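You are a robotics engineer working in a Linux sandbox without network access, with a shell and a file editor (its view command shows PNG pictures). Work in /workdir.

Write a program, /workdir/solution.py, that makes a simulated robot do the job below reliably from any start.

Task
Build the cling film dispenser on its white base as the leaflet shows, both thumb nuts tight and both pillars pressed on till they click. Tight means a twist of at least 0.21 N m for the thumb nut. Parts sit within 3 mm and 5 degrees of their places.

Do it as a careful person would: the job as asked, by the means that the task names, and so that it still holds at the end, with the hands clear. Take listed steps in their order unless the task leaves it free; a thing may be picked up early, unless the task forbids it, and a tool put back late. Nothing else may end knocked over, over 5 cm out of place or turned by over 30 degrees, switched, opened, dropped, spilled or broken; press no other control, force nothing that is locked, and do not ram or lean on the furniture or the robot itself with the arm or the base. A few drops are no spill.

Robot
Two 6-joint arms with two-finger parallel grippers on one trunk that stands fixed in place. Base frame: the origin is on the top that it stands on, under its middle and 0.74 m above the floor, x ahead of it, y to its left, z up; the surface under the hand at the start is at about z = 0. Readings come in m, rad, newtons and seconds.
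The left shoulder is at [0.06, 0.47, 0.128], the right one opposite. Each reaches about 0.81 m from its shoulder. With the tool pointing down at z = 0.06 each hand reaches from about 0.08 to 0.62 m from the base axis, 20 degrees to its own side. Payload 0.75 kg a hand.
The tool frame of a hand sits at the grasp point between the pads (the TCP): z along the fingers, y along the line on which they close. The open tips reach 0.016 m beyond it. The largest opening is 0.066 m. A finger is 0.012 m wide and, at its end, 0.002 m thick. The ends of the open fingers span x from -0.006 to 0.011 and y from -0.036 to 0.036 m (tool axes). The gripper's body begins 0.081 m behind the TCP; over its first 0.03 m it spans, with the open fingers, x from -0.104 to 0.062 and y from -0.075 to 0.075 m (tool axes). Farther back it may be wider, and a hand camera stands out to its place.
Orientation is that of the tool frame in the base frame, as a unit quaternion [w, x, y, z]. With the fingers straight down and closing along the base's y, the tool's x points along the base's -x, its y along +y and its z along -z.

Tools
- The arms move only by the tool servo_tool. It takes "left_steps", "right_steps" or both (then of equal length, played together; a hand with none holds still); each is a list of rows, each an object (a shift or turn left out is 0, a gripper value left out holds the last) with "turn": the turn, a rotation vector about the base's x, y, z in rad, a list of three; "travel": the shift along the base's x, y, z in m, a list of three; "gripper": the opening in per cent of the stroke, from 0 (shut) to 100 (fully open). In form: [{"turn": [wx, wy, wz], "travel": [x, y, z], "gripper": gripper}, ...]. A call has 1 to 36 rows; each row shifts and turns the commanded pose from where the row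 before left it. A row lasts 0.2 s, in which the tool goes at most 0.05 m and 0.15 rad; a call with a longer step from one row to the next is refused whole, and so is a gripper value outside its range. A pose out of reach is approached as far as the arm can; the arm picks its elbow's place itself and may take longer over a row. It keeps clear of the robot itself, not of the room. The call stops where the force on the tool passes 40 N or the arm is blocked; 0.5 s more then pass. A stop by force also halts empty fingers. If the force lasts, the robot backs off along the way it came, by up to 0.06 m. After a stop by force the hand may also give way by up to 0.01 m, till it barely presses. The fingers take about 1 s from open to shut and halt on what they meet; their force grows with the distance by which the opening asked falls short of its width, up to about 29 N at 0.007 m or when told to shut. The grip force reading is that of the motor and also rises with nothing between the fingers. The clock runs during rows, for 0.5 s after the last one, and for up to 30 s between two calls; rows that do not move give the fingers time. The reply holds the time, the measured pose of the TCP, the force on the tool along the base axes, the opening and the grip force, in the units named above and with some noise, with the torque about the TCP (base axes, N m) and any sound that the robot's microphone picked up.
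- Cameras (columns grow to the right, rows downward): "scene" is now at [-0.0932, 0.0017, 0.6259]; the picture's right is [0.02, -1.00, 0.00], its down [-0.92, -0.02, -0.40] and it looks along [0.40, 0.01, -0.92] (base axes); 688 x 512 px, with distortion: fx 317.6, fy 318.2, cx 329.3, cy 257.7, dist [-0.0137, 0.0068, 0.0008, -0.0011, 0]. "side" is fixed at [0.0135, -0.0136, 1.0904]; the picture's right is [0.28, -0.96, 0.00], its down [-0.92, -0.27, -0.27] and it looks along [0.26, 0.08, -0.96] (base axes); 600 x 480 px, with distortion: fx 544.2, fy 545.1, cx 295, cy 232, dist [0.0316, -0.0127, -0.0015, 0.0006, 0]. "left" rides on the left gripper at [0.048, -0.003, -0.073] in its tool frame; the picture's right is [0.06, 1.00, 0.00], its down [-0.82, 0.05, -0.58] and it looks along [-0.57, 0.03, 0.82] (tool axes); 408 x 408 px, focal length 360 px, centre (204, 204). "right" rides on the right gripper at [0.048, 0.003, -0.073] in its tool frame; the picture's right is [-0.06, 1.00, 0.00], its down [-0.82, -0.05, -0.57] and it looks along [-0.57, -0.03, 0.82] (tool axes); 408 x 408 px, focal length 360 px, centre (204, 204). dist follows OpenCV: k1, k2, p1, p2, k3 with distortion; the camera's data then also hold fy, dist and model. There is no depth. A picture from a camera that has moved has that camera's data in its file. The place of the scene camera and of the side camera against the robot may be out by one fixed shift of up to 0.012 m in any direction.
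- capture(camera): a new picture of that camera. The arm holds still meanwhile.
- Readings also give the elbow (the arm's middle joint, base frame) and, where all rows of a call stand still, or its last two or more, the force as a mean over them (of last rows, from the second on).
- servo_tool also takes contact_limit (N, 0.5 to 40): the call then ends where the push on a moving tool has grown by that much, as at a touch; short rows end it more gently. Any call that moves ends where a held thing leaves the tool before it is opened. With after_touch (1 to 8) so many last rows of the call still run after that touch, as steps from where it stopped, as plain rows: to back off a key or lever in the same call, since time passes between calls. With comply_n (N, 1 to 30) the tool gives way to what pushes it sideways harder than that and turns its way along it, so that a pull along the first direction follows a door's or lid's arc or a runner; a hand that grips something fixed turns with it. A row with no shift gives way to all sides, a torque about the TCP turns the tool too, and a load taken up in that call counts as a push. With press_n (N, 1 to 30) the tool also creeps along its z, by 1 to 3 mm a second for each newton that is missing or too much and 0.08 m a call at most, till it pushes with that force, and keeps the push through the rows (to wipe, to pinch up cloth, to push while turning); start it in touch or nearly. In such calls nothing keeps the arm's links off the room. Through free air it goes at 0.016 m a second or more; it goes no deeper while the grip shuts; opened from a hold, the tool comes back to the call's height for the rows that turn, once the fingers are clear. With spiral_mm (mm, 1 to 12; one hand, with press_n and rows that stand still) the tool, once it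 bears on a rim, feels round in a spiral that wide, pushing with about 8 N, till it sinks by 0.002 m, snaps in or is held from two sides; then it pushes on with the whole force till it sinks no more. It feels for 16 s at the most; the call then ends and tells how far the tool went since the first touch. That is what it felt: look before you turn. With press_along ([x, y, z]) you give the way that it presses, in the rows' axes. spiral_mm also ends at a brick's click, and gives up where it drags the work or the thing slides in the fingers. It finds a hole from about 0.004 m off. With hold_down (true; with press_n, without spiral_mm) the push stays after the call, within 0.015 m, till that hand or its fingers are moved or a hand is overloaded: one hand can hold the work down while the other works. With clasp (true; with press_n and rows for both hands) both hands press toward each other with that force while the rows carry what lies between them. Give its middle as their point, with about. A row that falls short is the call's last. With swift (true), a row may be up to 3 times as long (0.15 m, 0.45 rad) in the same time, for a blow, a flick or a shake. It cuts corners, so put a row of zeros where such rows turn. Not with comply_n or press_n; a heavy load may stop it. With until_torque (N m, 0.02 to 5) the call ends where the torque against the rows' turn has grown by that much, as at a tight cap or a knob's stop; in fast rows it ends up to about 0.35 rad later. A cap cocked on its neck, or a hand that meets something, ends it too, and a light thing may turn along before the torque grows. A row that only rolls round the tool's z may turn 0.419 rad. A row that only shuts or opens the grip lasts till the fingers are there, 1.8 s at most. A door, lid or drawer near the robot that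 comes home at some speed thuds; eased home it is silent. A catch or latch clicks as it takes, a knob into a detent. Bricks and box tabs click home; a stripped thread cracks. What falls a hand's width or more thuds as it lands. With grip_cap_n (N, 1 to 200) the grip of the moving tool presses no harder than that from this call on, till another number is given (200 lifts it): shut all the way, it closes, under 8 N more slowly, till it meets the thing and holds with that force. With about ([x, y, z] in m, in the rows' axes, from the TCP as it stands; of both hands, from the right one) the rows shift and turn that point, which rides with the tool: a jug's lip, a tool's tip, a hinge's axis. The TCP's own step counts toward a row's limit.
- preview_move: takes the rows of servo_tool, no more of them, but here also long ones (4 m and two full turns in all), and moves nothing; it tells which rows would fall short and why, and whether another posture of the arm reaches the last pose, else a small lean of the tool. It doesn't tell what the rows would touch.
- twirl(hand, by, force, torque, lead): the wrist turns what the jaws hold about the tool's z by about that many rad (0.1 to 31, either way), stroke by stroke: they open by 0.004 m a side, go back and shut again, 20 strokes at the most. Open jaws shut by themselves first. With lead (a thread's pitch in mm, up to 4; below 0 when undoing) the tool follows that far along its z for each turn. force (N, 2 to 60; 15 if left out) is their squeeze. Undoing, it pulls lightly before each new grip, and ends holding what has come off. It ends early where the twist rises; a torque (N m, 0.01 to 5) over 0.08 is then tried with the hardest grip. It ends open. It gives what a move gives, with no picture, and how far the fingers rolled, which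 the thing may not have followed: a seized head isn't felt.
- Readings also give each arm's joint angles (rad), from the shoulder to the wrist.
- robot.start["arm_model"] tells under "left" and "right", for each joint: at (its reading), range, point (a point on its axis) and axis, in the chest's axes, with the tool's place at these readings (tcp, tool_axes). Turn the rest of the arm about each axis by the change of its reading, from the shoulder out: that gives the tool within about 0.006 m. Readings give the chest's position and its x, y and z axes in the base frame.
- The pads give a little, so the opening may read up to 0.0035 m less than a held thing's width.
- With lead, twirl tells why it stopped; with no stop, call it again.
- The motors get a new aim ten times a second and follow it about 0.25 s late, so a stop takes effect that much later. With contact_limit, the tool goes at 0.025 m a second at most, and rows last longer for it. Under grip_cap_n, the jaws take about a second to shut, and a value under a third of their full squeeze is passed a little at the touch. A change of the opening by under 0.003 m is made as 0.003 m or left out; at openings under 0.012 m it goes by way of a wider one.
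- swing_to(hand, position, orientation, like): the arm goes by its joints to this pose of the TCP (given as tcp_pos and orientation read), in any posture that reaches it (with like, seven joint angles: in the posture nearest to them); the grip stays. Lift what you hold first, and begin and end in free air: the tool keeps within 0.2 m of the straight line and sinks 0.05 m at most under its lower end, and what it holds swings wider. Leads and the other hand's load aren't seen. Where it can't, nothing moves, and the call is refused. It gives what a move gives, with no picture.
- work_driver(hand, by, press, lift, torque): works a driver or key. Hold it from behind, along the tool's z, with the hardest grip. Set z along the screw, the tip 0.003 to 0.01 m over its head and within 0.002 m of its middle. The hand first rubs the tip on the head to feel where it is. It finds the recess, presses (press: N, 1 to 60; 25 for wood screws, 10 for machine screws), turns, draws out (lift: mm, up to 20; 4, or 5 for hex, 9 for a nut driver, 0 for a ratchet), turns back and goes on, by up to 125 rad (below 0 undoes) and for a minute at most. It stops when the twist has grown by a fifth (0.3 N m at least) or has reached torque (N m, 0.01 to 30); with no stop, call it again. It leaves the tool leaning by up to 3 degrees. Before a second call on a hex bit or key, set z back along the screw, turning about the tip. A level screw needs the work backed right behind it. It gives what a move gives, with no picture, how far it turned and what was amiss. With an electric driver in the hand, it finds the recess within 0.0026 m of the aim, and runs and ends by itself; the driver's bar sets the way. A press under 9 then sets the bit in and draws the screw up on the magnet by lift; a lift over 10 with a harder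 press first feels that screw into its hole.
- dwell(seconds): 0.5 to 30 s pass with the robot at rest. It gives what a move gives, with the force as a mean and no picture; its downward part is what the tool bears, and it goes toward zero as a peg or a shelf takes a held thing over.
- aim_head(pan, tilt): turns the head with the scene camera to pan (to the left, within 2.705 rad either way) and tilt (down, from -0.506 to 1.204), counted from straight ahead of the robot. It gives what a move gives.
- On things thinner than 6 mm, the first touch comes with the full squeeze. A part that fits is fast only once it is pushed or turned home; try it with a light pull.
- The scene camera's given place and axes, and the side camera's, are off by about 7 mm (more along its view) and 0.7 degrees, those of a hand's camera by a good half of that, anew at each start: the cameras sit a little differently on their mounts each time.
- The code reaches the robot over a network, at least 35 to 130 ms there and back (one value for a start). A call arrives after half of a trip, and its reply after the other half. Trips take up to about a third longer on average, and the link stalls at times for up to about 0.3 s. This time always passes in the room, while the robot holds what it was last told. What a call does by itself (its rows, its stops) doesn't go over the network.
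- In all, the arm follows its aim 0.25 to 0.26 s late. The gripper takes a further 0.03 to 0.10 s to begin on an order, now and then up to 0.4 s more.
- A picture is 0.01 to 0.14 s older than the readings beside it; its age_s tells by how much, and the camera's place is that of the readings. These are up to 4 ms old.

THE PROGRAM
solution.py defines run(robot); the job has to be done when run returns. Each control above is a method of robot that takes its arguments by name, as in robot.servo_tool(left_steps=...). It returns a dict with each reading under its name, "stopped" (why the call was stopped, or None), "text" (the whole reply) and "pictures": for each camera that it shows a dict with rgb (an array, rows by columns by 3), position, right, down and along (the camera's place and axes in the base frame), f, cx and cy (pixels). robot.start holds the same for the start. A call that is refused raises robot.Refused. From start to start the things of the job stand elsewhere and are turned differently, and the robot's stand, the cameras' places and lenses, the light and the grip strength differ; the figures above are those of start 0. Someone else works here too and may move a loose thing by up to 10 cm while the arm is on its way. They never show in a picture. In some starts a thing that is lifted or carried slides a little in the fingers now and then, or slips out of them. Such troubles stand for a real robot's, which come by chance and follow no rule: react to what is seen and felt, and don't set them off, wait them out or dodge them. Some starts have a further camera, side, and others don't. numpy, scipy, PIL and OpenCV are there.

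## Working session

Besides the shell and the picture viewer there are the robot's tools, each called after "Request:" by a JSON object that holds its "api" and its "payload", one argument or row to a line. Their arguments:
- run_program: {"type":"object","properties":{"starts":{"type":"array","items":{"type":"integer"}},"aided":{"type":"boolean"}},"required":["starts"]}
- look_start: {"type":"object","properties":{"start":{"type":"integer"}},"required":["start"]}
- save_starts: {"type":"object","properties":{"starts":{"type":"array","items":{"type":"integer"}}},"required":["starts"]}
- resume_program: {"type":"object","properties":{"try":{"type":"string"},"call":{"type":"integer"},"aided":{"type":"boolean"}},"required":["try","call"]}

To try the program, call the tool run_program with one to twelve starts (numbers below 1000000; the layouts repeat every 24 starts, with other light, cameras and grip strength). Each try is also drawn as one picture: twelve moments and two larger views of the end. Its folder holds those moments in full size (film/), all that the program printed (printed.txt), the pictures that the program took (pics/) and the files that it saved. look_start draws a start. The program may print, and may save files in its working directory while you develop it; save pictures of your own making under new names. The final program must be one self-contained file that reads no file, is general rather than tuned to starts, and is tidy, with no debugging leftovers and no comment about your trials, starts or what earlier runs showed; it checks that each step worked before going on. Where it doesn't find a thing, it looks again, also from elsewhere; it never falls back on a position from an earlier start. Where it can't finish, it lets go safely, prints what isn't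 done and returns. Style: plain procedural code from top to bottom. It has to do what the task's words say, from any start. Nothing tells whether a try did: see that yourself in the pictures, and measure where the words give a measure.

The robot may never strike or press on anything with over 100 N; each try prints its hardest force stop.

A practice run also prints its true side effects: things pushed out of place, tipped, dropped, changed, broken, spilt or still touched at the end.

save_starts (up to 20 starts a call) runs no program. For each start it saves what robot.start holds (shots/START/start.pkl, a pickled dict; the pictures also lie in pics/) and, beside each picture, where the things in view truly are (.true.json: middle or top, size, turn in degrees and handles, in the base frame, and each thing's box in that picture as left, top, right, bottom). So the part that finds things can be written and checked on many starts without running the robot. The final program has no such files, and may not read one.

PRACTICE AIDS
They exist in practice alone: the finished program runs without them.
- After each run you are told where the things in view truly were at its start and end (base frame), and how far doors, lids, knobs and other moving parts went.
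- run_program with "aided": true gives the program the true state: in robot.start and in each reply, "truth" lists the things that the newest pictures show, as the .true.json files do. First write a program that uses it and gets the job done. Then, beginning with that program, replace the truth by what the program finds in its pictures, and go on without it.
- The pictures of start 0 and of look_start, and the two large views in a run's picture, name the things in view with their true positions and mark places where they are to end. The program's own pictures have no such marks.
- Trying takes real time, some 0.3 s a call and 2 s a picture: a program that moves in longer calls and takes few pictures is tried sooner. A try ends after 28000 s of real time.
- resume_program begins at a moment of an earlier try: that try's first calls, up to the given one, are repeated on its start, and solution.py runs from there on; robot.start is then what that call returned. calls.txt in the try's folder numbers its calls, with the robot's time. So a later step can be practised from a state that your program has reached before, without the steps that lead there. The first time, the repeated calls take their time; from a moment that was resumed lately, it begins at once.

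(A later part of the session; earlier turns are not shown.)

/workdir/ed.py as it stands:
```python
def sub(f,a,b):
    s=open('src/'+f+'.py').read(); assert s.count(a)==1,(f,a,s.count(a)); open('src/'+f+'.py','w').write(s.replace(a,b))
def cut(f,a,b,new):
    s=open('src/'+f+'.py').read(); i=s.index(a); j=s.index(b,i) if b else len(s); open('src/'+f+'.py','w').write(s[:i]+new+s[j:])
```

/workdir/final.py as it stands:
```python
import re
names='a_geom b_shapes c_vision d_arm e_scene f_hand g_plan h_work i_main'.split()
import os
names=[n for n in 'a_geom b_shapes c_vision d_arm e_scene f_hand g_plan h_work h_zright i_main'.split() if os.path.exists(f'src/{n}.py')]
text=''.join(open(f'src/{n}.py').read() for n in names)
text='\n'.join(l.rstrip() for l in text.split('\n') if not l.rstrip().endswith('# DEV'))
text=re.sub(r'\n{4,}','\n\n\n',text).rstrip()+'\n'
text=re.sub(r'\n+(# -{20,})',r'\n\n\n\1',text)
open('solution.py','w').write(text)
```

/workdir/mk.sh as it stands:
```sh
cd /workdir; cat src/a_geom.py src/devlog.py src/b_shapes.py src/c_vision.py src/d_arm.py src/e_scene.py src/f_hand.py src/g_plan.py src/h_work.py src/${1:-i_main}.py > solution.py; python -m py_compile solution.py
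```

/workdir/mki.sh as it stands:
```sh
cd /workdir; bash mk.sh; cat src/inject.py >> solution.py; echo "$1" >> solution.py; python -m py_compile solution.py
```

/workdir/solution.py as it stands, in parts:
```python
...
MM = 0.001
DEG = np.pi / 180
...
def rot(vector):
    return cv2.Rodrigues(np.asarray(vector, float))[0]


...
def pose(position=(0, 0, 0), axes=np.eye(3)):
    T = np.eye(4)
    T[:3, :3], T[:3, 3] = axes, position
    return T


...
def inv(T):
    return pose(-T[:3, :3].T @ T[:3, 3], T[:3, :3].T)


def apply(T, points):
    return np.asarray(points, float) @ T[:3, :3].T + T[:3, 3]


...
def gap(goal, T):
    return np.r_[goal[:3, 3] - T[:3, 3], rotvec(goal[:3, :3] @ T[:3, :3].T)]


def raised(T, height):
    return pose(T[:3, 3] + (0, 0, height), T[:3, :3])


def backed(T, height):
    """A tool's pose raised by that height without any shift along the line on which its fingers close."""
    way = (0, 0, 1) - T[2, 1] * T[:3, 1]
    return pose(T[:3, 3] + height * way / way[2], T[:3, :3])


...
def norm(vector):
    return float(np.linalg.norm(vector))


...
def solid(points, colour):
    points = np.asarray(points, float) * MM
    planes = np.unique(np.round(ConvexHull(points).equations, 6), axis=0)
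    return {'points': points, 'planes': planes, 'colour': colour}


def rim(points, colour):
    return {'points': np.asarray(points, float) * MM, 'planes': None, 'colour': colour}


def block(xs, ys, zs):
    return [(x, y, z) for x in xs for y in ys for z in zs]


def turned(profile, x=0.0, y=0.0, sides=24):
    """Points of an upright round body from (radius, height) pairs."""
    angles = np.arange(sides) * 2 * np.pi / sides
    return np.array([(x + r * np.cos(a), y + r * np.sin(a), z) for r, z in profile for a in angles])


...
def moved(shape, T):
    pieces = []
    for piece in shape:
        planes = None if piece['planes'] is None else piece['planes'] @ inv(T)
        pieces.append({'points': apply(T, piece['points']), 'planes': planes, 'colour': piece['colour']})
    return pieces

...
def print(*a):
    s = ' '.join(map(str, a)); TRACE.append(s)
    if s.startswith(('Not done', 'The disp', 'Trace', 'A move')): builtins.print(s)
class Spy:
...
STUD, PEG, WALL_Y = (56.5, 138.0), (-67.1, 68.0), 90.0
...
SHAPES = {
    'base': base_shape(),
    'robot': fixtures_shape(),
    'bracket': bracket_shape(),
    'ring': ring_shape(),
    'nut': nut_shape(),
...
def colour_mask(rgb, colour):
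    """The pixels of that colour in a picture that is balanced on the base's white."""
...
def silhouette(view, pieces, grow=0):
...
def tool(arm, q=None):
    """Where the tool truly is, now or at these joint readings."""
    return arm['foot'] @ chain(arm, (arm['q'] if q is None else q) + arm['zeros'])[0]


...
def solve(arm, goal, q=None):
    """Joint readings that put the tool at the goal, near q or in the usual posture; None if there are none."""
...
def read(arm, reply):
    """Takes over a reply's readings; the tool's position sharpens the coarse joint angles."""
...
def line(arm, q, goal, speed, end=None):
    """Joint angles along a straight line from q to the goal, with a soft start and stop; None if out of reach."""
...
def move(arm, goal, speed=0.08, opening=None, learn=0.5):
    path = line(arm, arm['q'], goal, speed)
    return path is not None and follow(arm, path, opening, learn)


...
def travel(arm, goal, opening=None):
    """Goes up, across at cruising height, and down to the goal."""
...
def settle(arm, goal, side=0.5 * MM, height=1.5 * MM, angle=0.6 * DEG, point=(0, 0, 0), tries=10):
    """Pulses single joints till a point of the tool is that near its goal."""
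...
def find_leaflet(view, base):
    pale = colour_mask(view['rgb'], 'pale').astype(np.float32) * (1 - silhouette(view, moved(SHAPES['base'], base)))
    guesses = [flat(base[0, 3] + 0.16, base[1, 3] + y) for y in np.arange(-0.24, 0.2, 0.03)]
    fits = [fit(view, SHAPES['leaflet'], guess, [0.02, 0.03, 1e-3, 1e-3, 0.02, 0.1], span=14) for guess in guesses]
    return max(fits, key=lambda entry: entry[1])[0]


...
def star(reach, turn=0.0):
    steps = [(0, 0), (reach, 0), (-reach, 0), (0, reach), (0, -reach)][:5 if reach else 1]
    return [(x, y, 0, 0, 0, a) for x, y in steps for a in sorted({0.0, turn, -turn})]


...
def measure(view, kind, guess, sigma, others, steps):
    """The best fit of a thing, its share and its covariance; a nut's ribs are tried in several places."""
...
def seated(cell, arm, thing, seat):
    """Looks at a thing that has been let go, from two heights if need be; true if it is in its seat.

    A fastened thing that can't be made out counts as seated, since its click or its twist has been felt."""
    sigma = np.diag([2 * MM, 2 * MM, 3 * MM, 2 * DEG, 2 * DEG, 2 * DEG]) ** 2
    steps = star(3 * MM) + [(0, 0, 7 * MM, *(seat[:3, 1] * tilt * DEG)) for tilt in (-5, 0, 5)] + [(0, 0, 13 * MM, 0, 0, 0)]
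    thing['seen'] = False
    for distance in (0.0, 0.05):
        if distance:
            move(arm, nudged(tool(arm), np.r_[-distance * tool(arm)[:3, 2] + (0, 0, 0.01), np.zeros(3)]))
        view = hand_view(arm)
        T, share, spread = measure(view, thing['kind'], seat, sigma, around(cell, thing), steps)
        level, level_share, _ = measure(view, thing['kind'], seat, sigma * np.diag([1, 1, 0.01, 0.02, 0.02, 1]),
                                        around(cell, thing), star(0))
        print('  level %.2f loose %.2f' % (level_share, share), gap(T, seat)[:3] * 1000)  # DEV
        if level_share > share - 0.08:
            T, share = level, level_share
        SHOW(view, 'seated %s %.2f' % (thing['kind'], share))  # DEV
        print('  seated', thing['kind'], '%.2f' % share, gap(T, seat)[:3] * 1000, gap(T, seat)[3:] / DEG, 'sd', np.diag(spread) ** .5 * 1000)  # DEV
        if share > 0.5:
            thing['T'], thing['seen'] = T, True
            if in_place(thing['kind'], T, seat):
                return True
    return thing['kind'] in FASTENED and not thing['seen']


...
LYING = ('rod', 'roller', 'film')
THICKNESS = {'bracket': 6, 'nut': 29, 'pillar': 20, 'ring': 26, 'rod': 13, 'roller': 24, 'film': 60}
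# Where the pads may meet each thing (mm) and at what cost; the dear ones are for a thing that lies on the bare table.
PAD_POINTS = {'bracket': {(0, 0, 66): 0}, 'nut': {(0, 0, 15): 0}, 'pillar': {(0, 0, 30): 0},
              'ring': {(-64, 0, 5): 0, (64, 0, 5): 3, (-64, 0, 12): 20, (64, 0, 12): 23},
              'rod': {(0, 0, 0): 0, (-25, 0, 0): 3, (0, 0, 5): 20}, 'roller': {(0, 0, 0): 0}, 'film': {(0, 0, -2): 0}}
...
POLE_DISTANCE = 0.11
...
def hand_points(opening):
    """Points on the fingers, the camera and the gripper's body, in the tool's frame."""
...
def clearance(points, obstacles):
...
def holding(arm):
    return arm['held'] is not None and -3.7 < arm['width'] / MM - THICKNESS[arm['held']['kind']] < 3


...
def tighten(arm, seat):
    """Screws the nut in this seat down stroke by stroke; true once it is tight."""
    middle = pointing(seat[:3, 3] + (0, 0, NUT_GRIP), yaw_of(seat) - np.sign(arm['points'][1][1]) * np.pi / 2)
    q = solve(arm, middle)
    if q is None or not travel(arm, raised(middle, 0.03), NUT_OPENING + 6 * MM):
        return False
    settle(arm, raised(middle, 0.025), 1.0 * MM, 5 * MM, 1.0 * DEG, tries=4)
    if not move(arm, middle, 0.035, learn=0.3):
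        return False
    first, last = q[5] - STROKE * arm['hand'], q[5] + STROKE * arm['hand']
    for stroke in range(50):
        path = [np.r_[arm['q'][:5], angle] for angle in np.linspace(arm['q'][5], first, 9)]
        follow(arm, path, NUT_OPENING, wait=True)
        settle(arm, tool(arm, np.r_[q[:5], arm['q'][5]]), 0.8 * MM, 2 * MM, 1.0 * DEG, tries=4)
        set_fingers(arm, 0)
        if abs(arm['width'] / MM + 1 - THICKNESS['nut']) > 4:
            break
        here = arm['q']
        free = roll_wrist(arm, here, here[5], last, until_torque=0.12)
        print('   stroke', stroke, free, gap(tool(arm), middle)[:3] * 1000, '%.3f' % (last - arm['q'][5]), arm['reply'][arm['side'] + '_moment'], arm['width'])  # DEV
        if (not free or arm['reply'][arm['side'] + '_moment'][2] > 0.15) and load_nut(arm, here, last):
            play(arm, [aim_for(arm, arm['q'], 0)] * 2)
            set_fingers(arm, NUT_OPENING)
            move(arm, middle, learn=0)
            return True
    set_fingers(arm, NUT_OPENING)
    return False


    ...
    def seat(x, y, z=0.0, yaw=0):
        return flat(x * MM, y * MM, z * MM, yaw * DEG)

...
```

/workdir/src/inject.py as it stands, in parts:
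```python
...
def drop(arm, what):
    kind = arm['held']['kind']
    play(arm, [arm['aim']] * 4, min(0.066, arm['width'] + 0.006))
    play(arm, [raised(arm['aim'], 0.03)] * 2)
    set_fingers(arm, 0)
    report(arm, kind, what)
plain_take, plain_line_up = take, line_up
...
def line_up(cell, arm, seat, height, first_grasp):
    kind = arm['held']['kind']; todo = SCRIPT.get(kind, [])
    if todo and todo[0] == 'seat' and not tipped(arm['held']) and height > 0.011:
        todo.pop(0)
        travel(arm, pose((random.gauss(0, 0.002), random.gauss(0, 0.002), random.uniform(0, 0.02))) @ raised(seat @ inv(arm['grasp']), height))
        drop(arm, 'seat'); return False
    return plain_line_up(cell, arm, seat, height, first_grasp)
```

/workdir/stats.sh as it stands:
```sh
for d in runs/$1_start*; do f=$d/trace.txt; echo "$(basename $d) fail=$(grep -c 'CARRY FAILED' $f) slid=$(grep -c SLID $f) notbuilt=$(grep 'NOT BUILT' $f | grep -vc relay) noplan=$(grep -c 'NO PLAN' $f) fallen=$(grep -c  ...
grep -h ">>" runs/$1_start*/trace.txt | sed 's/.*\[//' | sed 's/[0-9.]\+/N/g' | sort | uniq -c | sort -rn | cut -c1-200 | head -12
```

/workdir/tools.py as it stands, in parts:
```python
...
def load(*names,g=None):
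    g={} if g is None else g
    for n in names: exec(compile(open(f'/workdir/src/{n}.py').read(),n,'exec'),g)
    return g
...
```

```bash
cd /workdir && bash stats.sh 025; grep -n "INJECT\|^carry\|NO PLAN\|FELL\|look over\|locate ring\|^survey" runs/025_start18/trace.txt | tail -60 | cut -c1-220 | head -40; grep -h "INJECT\|FELL" runs/025_start{2,7,13,22}/trace.txt | cut -c1-200
```

```text
025_start13 fail=11 slid=0 notbuilt=4 noplan=0 fallen=0 stop=1 bottoms=7 blind=0 descents=7 carries=18 [pillar CARRY FAILED taken  543] [ring CARRY FAILED   582] [ring CARRY FAILED taken  607] [roller CARRY FAILED   633] [roller CARRY FAILED taken  658] [roller CARRY FAILED taken  683] [rod CARRY FAILED   708] [rod CARRY FAILED taken  732] [rod CARRY FAILED taken  761] [film CARRY FAILED   786] [film CARRY FAILED taken  810] 
025_start18 fail=2 slid=1 notbuilt=2 noplan=8 fallen=0 stop=0 bottoms=6 blind=0 descents=6 carries=8 [ring CARRY FAILED   531] [ring CARRY FAILED taken  552] 
025_start2 fail=11 slid=1 notbuilt=6 noplan=0 fallen=1 stop=0 bottoms=8 blind=0 descents=8 carries=19 [ring CARRY FAILED   574] [ring CARRY FAILED taken  595] [ring CARRY FAILED   609] [roller CARRY FAILED   662] [roller CARRY FAILED taken  684] [roller CARRY FAILED taken  710] [rod CARRY FAILED   735] [rod CARRY FAILED taken  759] [rod CARRY FAILED taken  787] [film CARRY FAILED   815] [film CARRY FAILED taken  841] 
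025_start22 fail=11 slid=2 notbuilt=7 noplan=0 fallen=1 stop=1 bottoms=9 blind=0 descents=11 carries=20 [bracket CARRY FAILED   67] [ring CARRY FAILED   593] [ring CARRY FAILED taken  617] [roller CARRY FAILED   670] [roller CARRY FAILED taken  692] [roller CARRY FAILED taken  715] [rod CARRY FAILED   771] [rod CARRY FAILED taken  794] [rod CARRY FAILED taken  821] [film CARRY FAILED   852] [film CARRY FAILED taken  879] 
025_start7 fail=10 slid=0 notbuilt=5 noplan=0 fallen=0 stop=0 bottoms=8 blind=0 descents=9 carries=18 [ring CARRY FAILED   559] [ring CARRY FAILED taken  584] [roller CARRY FAILED   634] [roller CARRY FAILED taken  657] [roller CARRY FAILED taken  685] [rod CARRY FAILED   711] [rod CARRY FAILED taken  734] [rod CARRY FAILED taken  760] [film CARRY FAILED   785] [film CARRY FAILED taken  808] 
     10 'heard: snap']
      7 'stopped in row N (left hand): the torque grew by the amount asked; the commanded pose is now the measured one']
      5 'stopped in row N (right hand): the torque grew by the amount asked; the commanded pose is now the measured one']
      1 'stopped in row N (right hand): the held thing left the tool; the commanded pose is now the measured one']
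      1 'stopped in row N (left hand): the held thing left the tool; the commanded pose is now the measured one']
1:survey rin(297,-516,87;0.1) bra(452,-390,-167;0.2) bra(382,-341,7;0.1) pil(274,-276,0;0.3) pil(260,-360,0;0.3) nut(62,-147,-1;0.1) nut(194,-338,-1;0.3) rod(191,276,99;0.0) rod(361,302,98;0.0) fil(433,315,98;0.2) rol(30
18:survey rin(296,-516,87;0.1) bra(452,-391,-167;0.2) bra(382,-341,7;0.1) pil(274,-276,0;0.3) pil(260,-360,0;0.3) nut(62,-147,0;0.2) nut(194,-338,-1;0.3) rod(191,276,99;0.0) rod(361,302,99;0.0) fil(433,315,98;0.2) rol(30
19:carry right bracket cost 7.3  lean 20.0 q [ 0.5  -0.09  2.27 -0.23  0.64  0.46] [ 1.15  0.85  0.76 -0.35  1.39  1.14] 38
37:survey rin(296,-516,87;0.1) bra(453,-391,-167;0.1) pil(273,-276,0;0.3) pil(260,-360,0;0.3) nut(62,-147,0;0.1) nut(194,-338,-1;0.2) rod(191,276,99;0.0) rod(361,300,99;0.0) fil(433,315,98;0.2) rol(306,296,98;0.1) rol(24
38:carry right bracket cost 0.1  lean 0.0 q [ 0.23  0.23  1.79 -0.02  1.1  -0.02] [ 0.83  0.38  1.55 -0.03  1.21  0.79] 62
56:survey rin(296,-516,87;0.1) pil(273,-276,0;0.3) pil(260,-360,0;0.3) nut(62,-147,0;0.1) nut(194,-338,-1;0.3) rod(361,301,98;0.0) rod(191,276,99;0.0) fil(433,315,98;0.2) rol(306,296,98;0.1) rol(244,285,98;0.1)
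57:carry left nut cost 6.6  lean -23.0 q [1.46 0.83 1.01 0.37 1.07 2.13] [0.72 0.59 1.41 0.44 1.22 1.37] 89
126:survey rin(296,-516,87;0.1) pil(273,-276,0;0.3) pil(260,-360,0;0.3) nut(194,-338,-1;0.3) rod(191,276,99;0.0) rod(361,300,98;0.0) fil(433,315,98;0.2) rol(306,296,98;0.1) rol(244,285,98;0.1)
127:carry right nut cost 1.8  lean 0.0 q [ 0.85 -0.26  2.61 -0.03  0.78  0.05] [ 0.76  0.34  1.76 -0.03  1.03 -0.59] 264
188:survey rin(296,-516,87;0.1) pil(273,-276,0;0.3) pil(260,-360,0;0.3) rod(361,303,98;0.0) rod(191,276,99;0.0) fil(433,315,98;0.2) rol(306,296,98;0.1) rol(244,285,98;0.1)
189:carry right pillar cost 0.0  lean 0.0 q [ 0.79  0.01  2.26 -0.03  0.87 -0.04] [ 1.22  0.67  1.18 -0.03  1.29 -0.13] 432
213:survey rin(296,-516,87;0.1) pil(260,-360,0;0.3) rod(361,302,99;0.0) rod(191,276,99;0.0) fil(433,315,98;0.2) rol(306,296,98;0.1) rol(244,285,98;0.1)
214:carry right pillar cost 0.0  lean 0.0 q [ 0.57 -0.19  2.47 -0.03  0.85  0.01] [ 1.11  0.28  1.83 -0.03  1.02  0.02] 478
237:survey rin(296,-516,87;0.1) rod(191,276,99;0.0) rod(361,303,98;0.0) fil(433,315,98;0.2) rol(306,296,98;0.1) rol(244,285,98;0.1)
238:carry right ring cost 2.3  lean -8.0 q [ 0.01 -0.14  2.48  0.17  0.79  1.44] [ 1.14  0.33  1.68 -0.09  1.25 -0.45] 517
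239:  locate ring 0.93 [ 0.38  1.75 -0.46] [0.19 0.21 0.18] sd [0.05 0.1  0.16]
242:INJECT pick ring [([0.293, -0.506, 0.018], -92.0, 0)] 531
245:survey rin(297,-517,88;0.1) rod(191,275,99;0.0) rod(360,304,99;0.0) fil(433,315,98;0.2) rol(306,296,98;0.1) rol(244,285,98;0.1)
246:carry right ring cost 2.4  lean -8.0 q [-0.3  -0.12  2.46 -0.21  0.76 -1.74] [ 1.14  0.33  1.68 -0.09  1.25 -0.45] 537
247:  locate ring 0.91 [ 1.03  1.77 -0.24] [-0.01  0.16  0.18] sd [0.05 0.1  0.17]
250:INJECT seat ring [([0.269, -0.044, 0.014], -89.0, 0)] 552
256:FELL IN False [ 1.3   5.01 57.45]
258:survey rin(268,-54,91;0.4) rod(361,302,98;0.0) rod(191,276,99;0.0) fil(433,315,98;0.2) rol(306,296,98;0.1) rol(244,285,98;0.1)
259:NO PLAN
260:survey rin(268,-54,91;0.4) rod(191,276,99;0.0) rod(361,301,99;0.0) fil(433,315,98;0.2) rol(306,296,98;0.1) rol(244,285,98;0.1)
261:NO PLAN
262:survey rin(268,-54,91;0.4) rod(191,276,99;0.0) rod(361,303,98;0.0) fil(433,315,98;0.2) rol(306,296,98;0.1) rol(244,285,98;0.1)
263:NO PLAN
264:survey rin(268,-54,91;0.4) rod(191,276,99;0.0) rod(361,300,99;0.0) fil(433,315,98;0.2) rol(306,296,98;0.1) rol(244,285,98;0.1)
265:NO PLAN
266:survey rin(268,-54,91;0.4) rod(361,301,99;0.0) rod(191,276,99;0.0) fil(433,315,98;0.2) rol(306,296,98;0.1) rol(244,285,98;0.1)
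267:NO PLAN
268:survey rin(268,-54,91;0.4) rod(191,276,99;0.0) rod(360,307,98;0.0) fil(433,315,98;0.2) rol(306,296,98;0.1) rol(244,285,98;0.1)
269:NO PLAN
270:survey rin(268,-54,91;0.4) rod(191,276,99;0.0) rod(361,301,98;0.0) fil(433,315,98;0.2) rol(306,296,98;0.1) rol(244,285,98;0.1)
271:NO PLAN
272:survey rin(268,-54,91;0.4) rod(361,301,99;0.0) rod(191,276,99;0.0) fil(433,315,98;0.1) rol(306,296,98;0.1) rol(244,285,98;0.1)
273:NO PLAN
INJECT pick ring [([0.266, -0.385, 0.018], -74.0, 0)] 574
INJECT seat ring [([0.157, 0.049, 0.01], 90.0, 173)] 595
FELL IN False [-1.12 -0.43 61.02]
INJECT pick roller [([0.376, 0.392, 0.026], -106.0, 11), ([0.437, 0.374, 0.026], -107.0, 11)] 662
INJECT seat roller [([0.387, 0.05, 0.077], -90.0, 11), ([0.437, 0.374, 0.026], -107.0, 11)] 684
FELL IN True [-0.15  0.83 -0.02]
INJECT seat roller [([0.387, 0.05, 0.077], -90.0, 11), ([0.345, 0.052, 0.077], 90.0, 11)] 710
FELL IN True [ 0.15  1.88 -0.05]
INJECT pick rod [([0.325, 0.407, 0.026], -107.0, 11), ([0.489, 0.357, 0.026], -107.0, 11)] 735
INJECT seat rod [([0.419, 0.05, 0.077], 90.0, 28), ([0.489, 0.357, 0.026], -107.0, 11)] 759
FELL IN True [-0.3   1.39 -0.16]
INJECT seat rod [([0.419, 0.05, 0.077], 90.0, 28), ([0.313, 0.051, 0.077], 90.0, 40)] 787
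FELL IN True [ 0.54  0.44 -0.01]
INJECT pick film [([0.559, 0.337, 0.037], -107.0, 2)] 815
INJECT seat film [([0.366, 0.049, 0.113], 90.0, 17)] 841
FELL IN True [ 0.78  0.36 -0.02]
INJECT pick ring [([0.093, -0.241, 0.018], -83.0, 0)] 559
INJECT seat ring [([0.242, 0.053, 0.072], 90.0, 0)] 584
FELL IN True [ 0.4   3.42 12.55]
INJECT pick roller [([0.308, 0.435, 0.026], -121.0, 11), ([0.362, 0.403, 0.026], -121.0, 11)] 634
INJECT seat roller [([0.308, 0.435, 0.026], -121.0, 11), ([0.387, 0.051, 0.077], 90.0, 27)] 657
FELL IN True [-0.07  1.43 -0.04]
INJECT seat roller [([0.345, 0.048, 0.077], 90.0, 14), ([0.387, 0.051, 0.077], 90.0, 28)] 685
FELL IN True [-0.03 -1.29  0.03]
INJECT pick rod [([0.262, 0.464, 0.026], -121.0, 11), ([0.409, 0.375, 0.026], -121.0, 11)] 711
INJECT seat rod [([0.262, 0.464, 0.026], -121.0, 11), ([0.42, 0.05, 0.077], -90.0, 50)] 734
FELL IN True [ 1.48  0.67 -0.11]
INJECT seat rod [([0.313, 0.05, 0.077], 90.0, 11), ([0.42, 0.05, 0.077], -90.0, 50)] 760
FELL IN True [ 0.64  0.82 -0.06]
INJECT pick film [([0.477, 0.333, 0.037], -121.0, 7)] 785
INJECT seat film [([0.367, 0.051, 0.113], -90.0, 9)] 808
FELL IN True [ 0.45  1.72 -0.07]
FELL IN True [-0.08 -0.11  0.01]
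INJECT pick ring [([0.228, -0.372, 0.018], -85.0, 0)] 582
INJECT seat ring [([0.242, 0.051, 0.059], 91.0, 0)] 607
FELL IN True [-0.13  1.   -0.1 ]
INJECT pick roller [([0.311, 0.417, 0.026], -117.0, 11), ([0.367, 0.389, 0.026], -117.0, 11)] 633
INJECT seat roller [([0.311, 0.417, 0.026], -117.0, 11), ([0.388, 0.051, 0.077], 90.0, 11)] 658
FELL IN True [ 0.42  0.63 -0.01]
INJECT seat roller [([0.346, 0.05, 0.077], -90.0, 3), ([0.388, 0.051, 0.077], 90.0, 11)] 683
FELL IN True [ 0.41 -0.4   0.01]
INJECT pick rod [([0.263, 0.443, 0.026], -117.0, 11), ([0.416, 0.365, 0.026], -117.0, 11)] 708
INJECT seat rod [([0.419, 0.05, 0.077], 90.0, 34), ([0.416, 0.364, 0.026], -117.0, 11)] 732
FELL IN True [ 0.48  0.55 -0.04]
INJECT seat rod [([0.419, 0.05, 0.077], 90.0, 34), ([0.314, 0.05, 0.077], 90.0, 11)] 761
FELL IN True [ 1.3  -0.57  0.09]
INJECT pick film [([0.481, 0.331, 0.037], -117.0, 1)] 786
INJECT seat film [([0.367, 0.051, 0.113], -90.0, 12)] 810
FELL IN True [0.77 0.86 0.06]
INJECT pick ring [([0.204, -0.335, 0.018], -93.0, 0)] 593
INJECT seat ring [([0.241, 0.097, 0.072], 90.0, 0)] 617
FELL IN True [-1.27 -3.69 12.57]
INJECT pick roller [([0.365, 0.448, 0.026], -92.0, 11), ([0.427, 0.446, 0.026], -92.0, 11)] 670
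INJECT seat roller [([0.364, 0.448, 0.026], -91.0, 56), ([0.426, 0.447, 0.026], -91.0, 11)] 692
INJECT seat roller [([0.388, 0.099, 0.077], 90.0, 44), ([0.426, 0.447, 0.026], -91.0, 11)] 715
FELL IN True [ 0.2  -0.86  0.02]
INJECT pick rod [([0.309, 0.45, 0.026], -91.0, 11), ([0.481, 0.444, 0.026], -91.0, 11)] 771
INJECT seat rod [([0.309, 0.45, 0.026], -91.0, 11), ([0.419, 0.099, 0.077], 90.0, 56)] 794
FELL IN True [-0.14 -0.36 -0.02]
INJECT seat rod [([0.314, 0.1, 0.077], -90.0, 11), ([0.419, 0.099, 0.077], 90.0, 56)] 821
FELL IN True [ 0.74 -0.14  0.04]
INJECT pick film [([0.644, 0.438, 0.03], -97.0, 77)] 852
INJECT seat film [([0.366, 0.1, 0.113], 90.0, 59)] 879
FELL IN True [ 0.43 -0.1   0.03]
```

View /workdir/runs/025_start18/film.png

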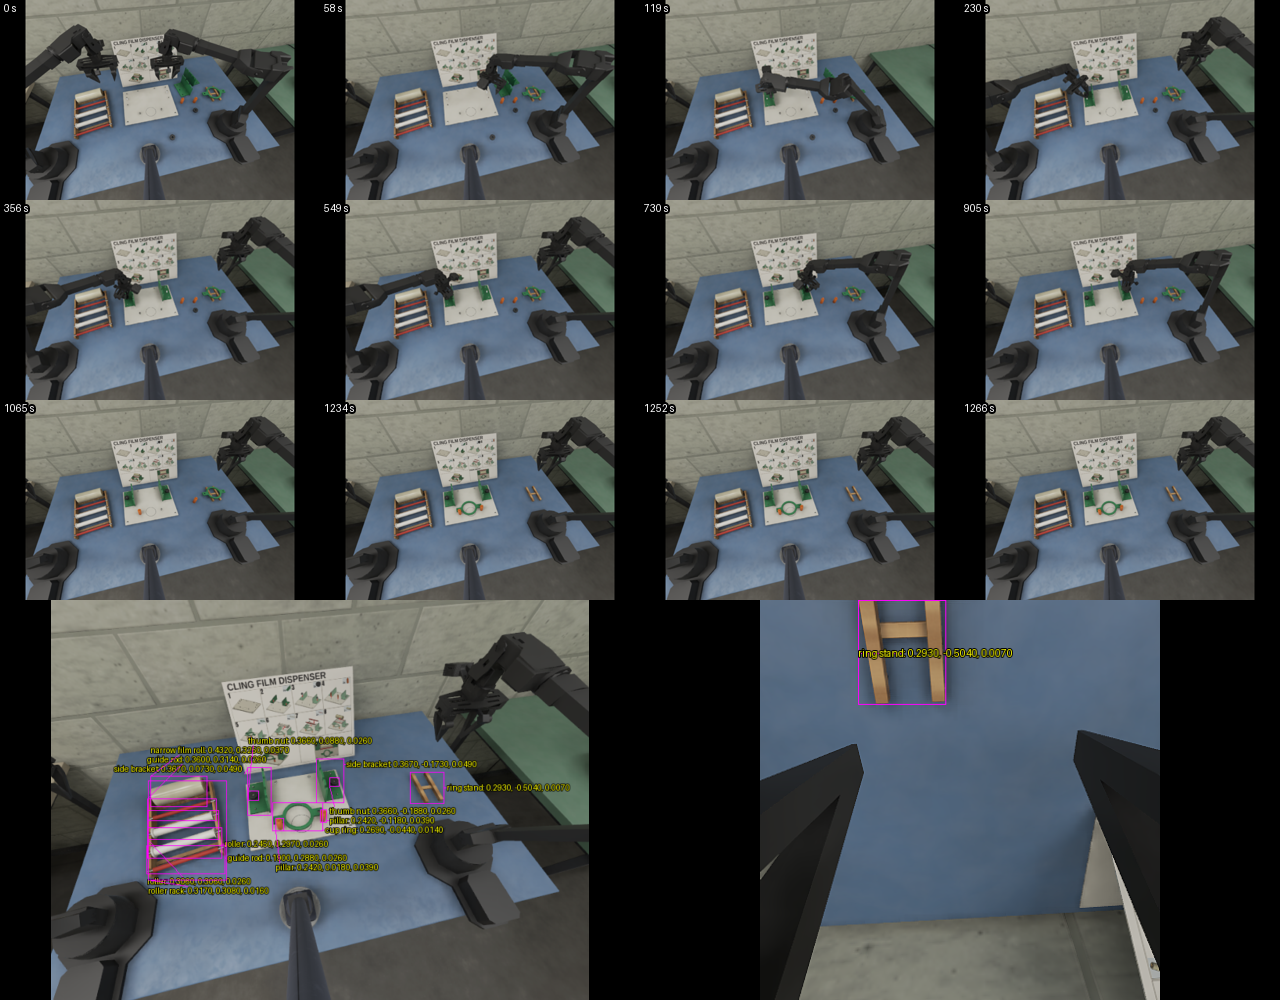

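```bash
cd /workdir && python final.py && wc -l solution.py && awk 'length>125{print FILENAME": "FNR": "length}' solution.py; python -m pyflakes solution.py 2>&1 | head; python - <<'E'
import ast,collections,glob,pickle
src=open('/workdir/solution.py').read(); t=ast.parse(src)
names=collections.Counter(n.id for n in ast.walk(t) if isinstance(n,ast.Name) and isinstance(n.ctx,ast.Load))
for n in t.body:
    if isinstance(n,ast.FunctionDef):
        if not names[n.name]: print('unused fn',n.name)
        st={x.id for x in ast.walk(n) if isinstance(x,ast.Name) and isinstance(x.ctx,ast.Store)}|{a.arg for a in n.args.args}
        ld={x.id for x in ast.walk(n) if isinstance(x,ast.Name) and isinstance(x.ctx,ast.Load)}
        if st-ld-{'_'}: print(n.name,st-ld-{'_'})
    elif isinstance(n,ast.Assign):
        for x in ast.walk(n):
            if isinstance(x,ast.Name) and isinstance(x.ctx,ast.Store) and not names[x.id]: print('unused',x.id)
h=[pickle.load(open(f,'rb'))['head pan, tilt'] for f in glob.glob('/workdir/shots/*/start.pkl')]
import numpy as np; h=np.array(h); print(len(h),h.min(0),h.max(0))
E
```

```text
1499 solution.py
solution.py: 140: 126
solution.py: 424: 140
solution.py: 495: 130
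solution.py: 654: 131
solution.py: 994: 128
solution.py: 1018: 128
solution.py: 1060: 126
solution.py: 1147: 126
solution.py: 1228: 126
solution.py: 1255: 126
solution.py: 1412: 128
python3.13: No module named pyflakes
find_leaflet {'pale'}
seated {'spread'}
tighten {'stroke'}
unused fn run
24 [-0.202  0.906] [0.087 1.161]
```

```bash
cd /workdir && awk 'length>120{print FNR": "$0}' solution.py; head -12 solution.py
```

```text
126:     shape = [solid(block((-60, 60), (-2.9, 62.8), (0, 5.4)), 'green'), solid(block((-65.6, 65.6), wall, (0, 63)), 'green')]
138:         shape.append(solid([(r * np.cos(a), r * np.sin(a), z) for r in (40, 50) for a in angles for z in (0, 7.4)], 'green'))
140:         shape += [solid(block((45 * s, 81 * s), (-13, 13), (0, 7.4)), 'green'), rim(turned([(4.7, 7.4)], PEG[1] * s), 'bore')]
159:         shape += [solid(turned([(radius, 0), (radius, top)], 60, y, 12), 'dark') for radius, top in ((108, 20), (70, 160))]
169:     'pillar': [solid(turned([(9.93, 0), (9.93, 45)]), 'orange'), solid(turned([(4, 44), (4, 55), (2.2, 58)]), 'orange')],
271:     return np.where((reach[face] < leave) & (leave > 0), reach[face], np.inf), -slope[face] / np.linalg.norm(rays, axis=1)
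424:            'hand': np.sign(axes[0, 2]), 'trim': np.zeros(6), 'width': start[side + '_width'], 'held': None, 'clicked': False, 'shunned': []}
495:     arm['clicked'] |= any(line.startswith('heard') and ('snap' in line or 'click' in line) for line in reply['text'].splitlines())
654: TIPPED = {'bracket': pose((0, 0, 2.9 * MM), rot((np.pi / 2, 0, 0))), 'pillar': pose((0, 25 * MM, 10 * MM), rot((np.pi / 2, 0, 0)))}
789:         return np.concatenate([root @ gap(tool(arm, q) @ arm['camera'] @ seen, base) for q, seen, root in arm['sightings']])
901:     sigma = axes @ np.diag([along, across, 0.35 * MM, 0.007, 0.007, 0.05 if kind == 'nut' else 15 * across]) ** 2 @ axes.T
938:     """Measures the held thing again, since it may have slid or swung between the pads; false if it can't be made out."""
966:     steps = star(3 * MM) + [(0, 0, 7 * MM, *(seat[:3, 1] * tilt * DEG)) for tilt in (-5, 0, 5)] + [(0, 0, 13 * MM, 0, 0, 0)]
994:          'ring': (-8, 8, -16, 16, -24, 24), 'rod': (0, -10, -20, -28), 'roller': (0, -10, -20, -28), 'film': (0, -10, -20, -28)}
1018:         return [flat(0, 0, 0, yaw) @ pose(axes=rot((roll * DEG, 0, 0))) for yaw in (0, np.pi) for roll in (0, -10, 10, -20, 20)]
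1039:     points.append(np.array(block((-24, 0, 24), np.linspace(-opening / MM / 2 - 28, opening / MM / 2 + 28, 9), (-60,))) * MM)
1047:         if piece['planes'] is not None and (piece['points'].max(0) > low).all() and (piece['points'].min(0) < high).all():
1057:     q = solve(arm, T) if tilt < 1.05 and stretch < 0.592 and np.linalg.norm(links, axis=1).min() > POLE_DISTANCE else None
1060:     room = min(clearance(apply(stage, points), obstacles) for stage in (T, raised(T, 0.02), raised(T, 0.06), backed(T, 0.04)))
1096:             cost += max(awkwardness(arm, T, hand_points(opening), obstacles) for T, opening in roll_stages(goal, grip)[3:])
1147:         return min(plans, key=lambda plan: plan['cost'] + 4 * plan.get('thing', {}).get('doubt', 0), default={'cost': np.inf})
1228:     settle(arm, backed(goal, tool(arm)[2, 3] - goal[2, 3]), (0.7 if kind == 'film' else 1.2) * MM, 5 * MM, 1.2 * DEG, tries=4)
1255:         if norm(gap(arm['grasp'], first_grasp)[3:]) > 17 * DEG or not travel(arm, raised(before, height)) or not holding(arm):
1412:     cell['things'] = [{'kind': 'robot', 'T': np.eye(4)}, {'kind': 'base', 'T': cell['base']}, {'kind': 'leaflet', 'T': leaflet}]
import cv2
import numpy as np
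from scipy.spatial import ConvexHull
from scipy.spatial.transform import Rotation

MM = 0.001
DEG = np.pi / 180


# ---------------------------------------------------------------- poses

def rot(vector):
```

```bash
cd /workdir && cp -r src src_v7 && python - <<'E'
from ed import *
sub('a_geom','import cv2\nimport numpy','''"""Builds the cling film dispenser.

The head's camera finds the parts. Each arm is calibrated against the base with its hand's camera, which then measures
every part before it is gripped, while it is held and after it is let go.
"""
import cv2
import numpy''')
sub('b_shapes',"""    shape = [solid(block((-60, 60), (-2.9, 62.8), (0, 5.4)), 'green'), solid(block((-65.6, 65.6), wall, (0, 63)), 'green')]
""","""    shape = [solid(block((-60, 60), (-2.9, 62.8), (0, 5.4)), 'green'),
             solid(block((-65.6, 65.6), wall, (0, 63)), 'green')]
""")
sub('b_shapes',"""        shape.append(solid([(r * np.cos(a), r * np.sin(a), z) for r in (40, 50) for a in angles for z in (0, 7.4)], 'green'))
""","""        corners = [(r * np.cos(a), r * np.sin(a), z) for r in (40, 50) for a in angles for z in (0, 7.4)]
        shape.append(solid(corners, 'green'))
""")
sub('b_shapes',"""        shape += [solid(block((45 * s, 81 * s), (-13, 13), (0, 7.4)), 'green'), rim(turned([(4.7, 7.4)], PEG[1] * s), 'bore')]
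""","""        shape.append(solid(block((45 * s, 81 * s), (-13, 13), (0, 7.4)), 'green'))
        shape.append(rim(turned([(4.7, 7.4)], PEG[1] * s), 'bore'))
""")
sub('b_shapes',"""        shape += [solid(turned([(radius, 0), (radius, top)], 60, y, 12), 'dark') for radius, top in ((108, 20), (70, 160))]
""","""        for radius, top in ((108, 20), (70, 160)):
            shape.append(solid(turned([(radius, 0), (radius, top)], 60, y, 12), 'dark'))
""")
sub('b_shapes',"""'orange'), solid(turned([(4, 44)""","""'orange'),
               solid(turned([(4, 44)""")
sub('c_vision',"""    return np.where((reach[face] < leave) & (leave > 0), reach[face], np.inf), -slope[face] / np.linalg.norm(rays, axis=1)
""","""    entry = np.where((reach[face] < leave) & (leave > 0), reach[face], np.inf)
    return entry, -slope[face] / np.linalg.norm(rays, axis=1)
""")
sub('d_arm',"""'width': start[side + '_width'], 'held': None""","""'width': start[side + '_width'],
           'held': None""")
sub('d_arm',"""    arm['clicked'] |= any(line.startswith('heard') and ('snap' in line or 'click' in line) for line in reply['text'].splitlines())
""","""    sounds = ' '.join(text for text in reply['text'].splitlines() if text.startswith('heard'))
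    arm['clicked'] |= 'snap' in sounds or 'click' in sounds
""")
sub('e_scene',"""rot((np.pi / 2, 0, 0))), 'pillar'""","""rot((np.pi / 2, 0, 0))),
          'pillar'""")
sub('e_scene',"""    pale = colour_mask(view['rgb'], 'pale').astype(np.float32) * (1 - silhouette(view, moved(SHAPES['base'], base)))
""","")
sub('f_hand',"""@ seen, base) for q, seen, root in arm['sightings']])""","""@ seen, base)
                               for q, seen, root in arm['sightings']])""")
sub('f_hand',"""    sigma = axes @ np.diag([along, across, 0.35 * MM, 0.007, 0.007, 0.05 if kind == 'nut' else 15 * across]) ** 2 @ axes.T
""","""    turn = 0.05 if kind == 'nut' else 15 * across
    sigma = axes @ np.diag([along, across, 0.35 * MM, 0.007, 0.007, turn]) ** 2 @ axes.T
""")
sub('f_hand',"Measures the held thing again, since it may have slid or swung between the pads; false if it can't be made out.","Measures the held thing again, since it may have slid or swung in the pads; false if it can't be made out.")
sub('f_hand',"""    steps = star(3 * MM) + [(0, 0, 7 * MM, *(seat[:3, 1] * tilt * DEG)) for tilt in (-5, 0, 5)] + [(0, 0, 13 * MM, 0, 0, 0)]
""","""    askew = [(0, 0, 7 * MM, *(seat[:3, 1] * tilt * DEG)) for tilt in (-5, 0, 5)]
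    steps = star(3 * MM) + askew + [(0, 0, 13 * MM, 0, 0, 0)]
""")
sub('f_hand',"T, share, spread = measure(view, thing['kind'], seat, sigma, around","T, share, _ = measure(view, thing['kind'], seat, sigma, around")
sub('f_hand',", 'sd', np.diag(spread) ** .5 * 1000)  # DEV",")  # DEV")
sub('g_plan',"""         'ring': (-8, 8, -16, 16, -24, 24), 'rod': (0, -10, -20, -28), 'roller': (0, -10, -20, -28), 'film': (0, -10, -20, -28)}
""","""         'ring': (-8, 8, -16, 16, -24, 24), **dict.fromkeys(LYING, (0, -10, -20, -28))}
""")
sub('g_plan',"""0, 0))) for yaw in (0, np.pi) for roll in""","""0, 0)))
                for yaw in (0, np.pi) for roll in""")
sub('g_plan',"""    points.append(np.array(block((-24, 0, 24), np.linspace(-opening / MM / 2 - 28, opening / MM / 2 + 28, 9), (-60,))) * MM)
""","""    points.append(np.array(block((-24, 0, 24), np.linspace(-1, 1, 9) * (opening / MM / 2 + 28), (-60,))) * MM)
""")
sub('g_plan',"""        if piece['planes'] is not None and (piece['points'].max(0) > low).all() and (piece['points'].min(0) < high).all():
""","""        if piece['planes'] is not None and ((piece['points'].max(0) > low) & (piece['points'].min(0) < high)).all():
""")
sub('g_plan',"""    q = solve(arm, T) if tilt < 1.05 and stretch < 0.592 and np.linalg.norm(links, axis=1).min() > POLE_DISTANCE else None
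""","""    fits = tilt < 1.05 and stretch < 0.592 and np.linalg.norm(links, axis=1).min() > POLE_DISTANCE
    q = solve(arm, T) if fits else None
""")
sub('g_plan',"""    room = min(clearance(apply(stage, points), obstacles) for stage in (T, raised(T, 0.02), raised(T, 0.06), backed(T, 0.04)))
""","""    stages = (T, raised(T, 0.02), raised(T, 0.06), backed(T, 0.04))
    room = min(clearance(apply(stage, points), obstacles) for stage in stages)
""")
sub('g_plan',"""hand_points(opening), obstacles) for T, opening in roll""","""hand_points(opening), obstacles)
                        for T, opening in roll""")
sub('g_plan',""".get('doubt', 0), default={""",""".get('doubt', 0),
                   default={""")
sub('h_work',"""    settle(arm, backed(goal, tool(arm)[2, 3] - goal[2, 3]), (0.7 if kind == 'film' else 1.2) * MM, 5 * MM, 1.2 * DEG, tries=4)
""","""    leeway = (0.7 if kind == 'film' else 1.2) * MM
    settle(arm, backed(goal, tool(arm)[2, 3] - goal[2, 3]), leeway, 5 * MM, 1.2 * DEG, tries=4)
""")
sub('h_work',"""        if norm(gap(arm['grasp'], first_grasp)[3:]) > 17 * DEG or not travel(arm, raised(before, height)) or not holding(arm):
""","""        swung = norm(gap(arm['grasp'], first_grasp)[3:]) > 17 * DEG
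        if swung or not travel(arm, raised(before, height)) or not holding(arm):
""")
sub('h_work',"    for stroke in range(50):","    for _ in range(50):")
sub('h_work',"print('   stroke', stroke,","print('   stroke', _,")
sub('i_main',"""'T': cell['base']}, {'kind': 'leaflet'""","""'T': cell['base']},
                      {'kind': 'leaflet'""")
# ring by its wall
sub('g_plan',"""(-64, 0, 12): 20, (64, 0, 12): 23},""","""(-64, 0, 12): 20, (64, 0, 12): 23, (0, -45, 12): 40, (0, 45, 12): 40},""")
sub('g_plan',"""# Where the pads may meet each thing (mm) and at what cost; the dear ones are for a thing that lies on the bare table.""","""RING_WALL = 10
# Where the pads may meet each thing (mm) and at what cost; the dear ones are for a thing that is off its holder.""")
sub('h_work',"""    return arm['held'] is not None and -3.7 < arm['width'] / MM - THICKNESS[arm['held']['kind']] < 3
""","""    if arm['held'] is None:
        return False
    kind, width = arm['held']['kind'], arm['width'] / MM
    return -3.7 < width - THICKNESS[kind] < 3 or (kind == 'ring' and abs(width - RING_WALL) < 3)
""")
s=open('src/inject.py').read()
s=s.replace("""    return plain_line_up(""","""    if todo and todo[0] == 'beside':
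        todo.pop(0)
        spot = pose((random.choice((-1, 1)) * 0.029, random.gauss(0, 0.003), 0)) @ seat @ inv(arm['grasp'])
        travel(arm, raised(spot, 0.03)); move(arm, raised(spot, -0.03), 0.04)
        drop(arm, 'beside'); return False
    return plain_line_up(""")
open('src/inject.py','w').write(s)
E
python final.py; awk 'length>120{print FNR": "$0}' solution.py; bash mki.sh "SCRIPT.update({'ring':['beside'],'pillar':['pick','none','pick'], 'nut':['seat','none','pick']})"
```

```text
1007:               'ring': {(-64, 0, 5): 0, (64, 0, 5): 3, (-64, 0, 12): 20, (64, 0, 12): 23, (0, -45, 12): 40, (0, 45, 12): 40},
```

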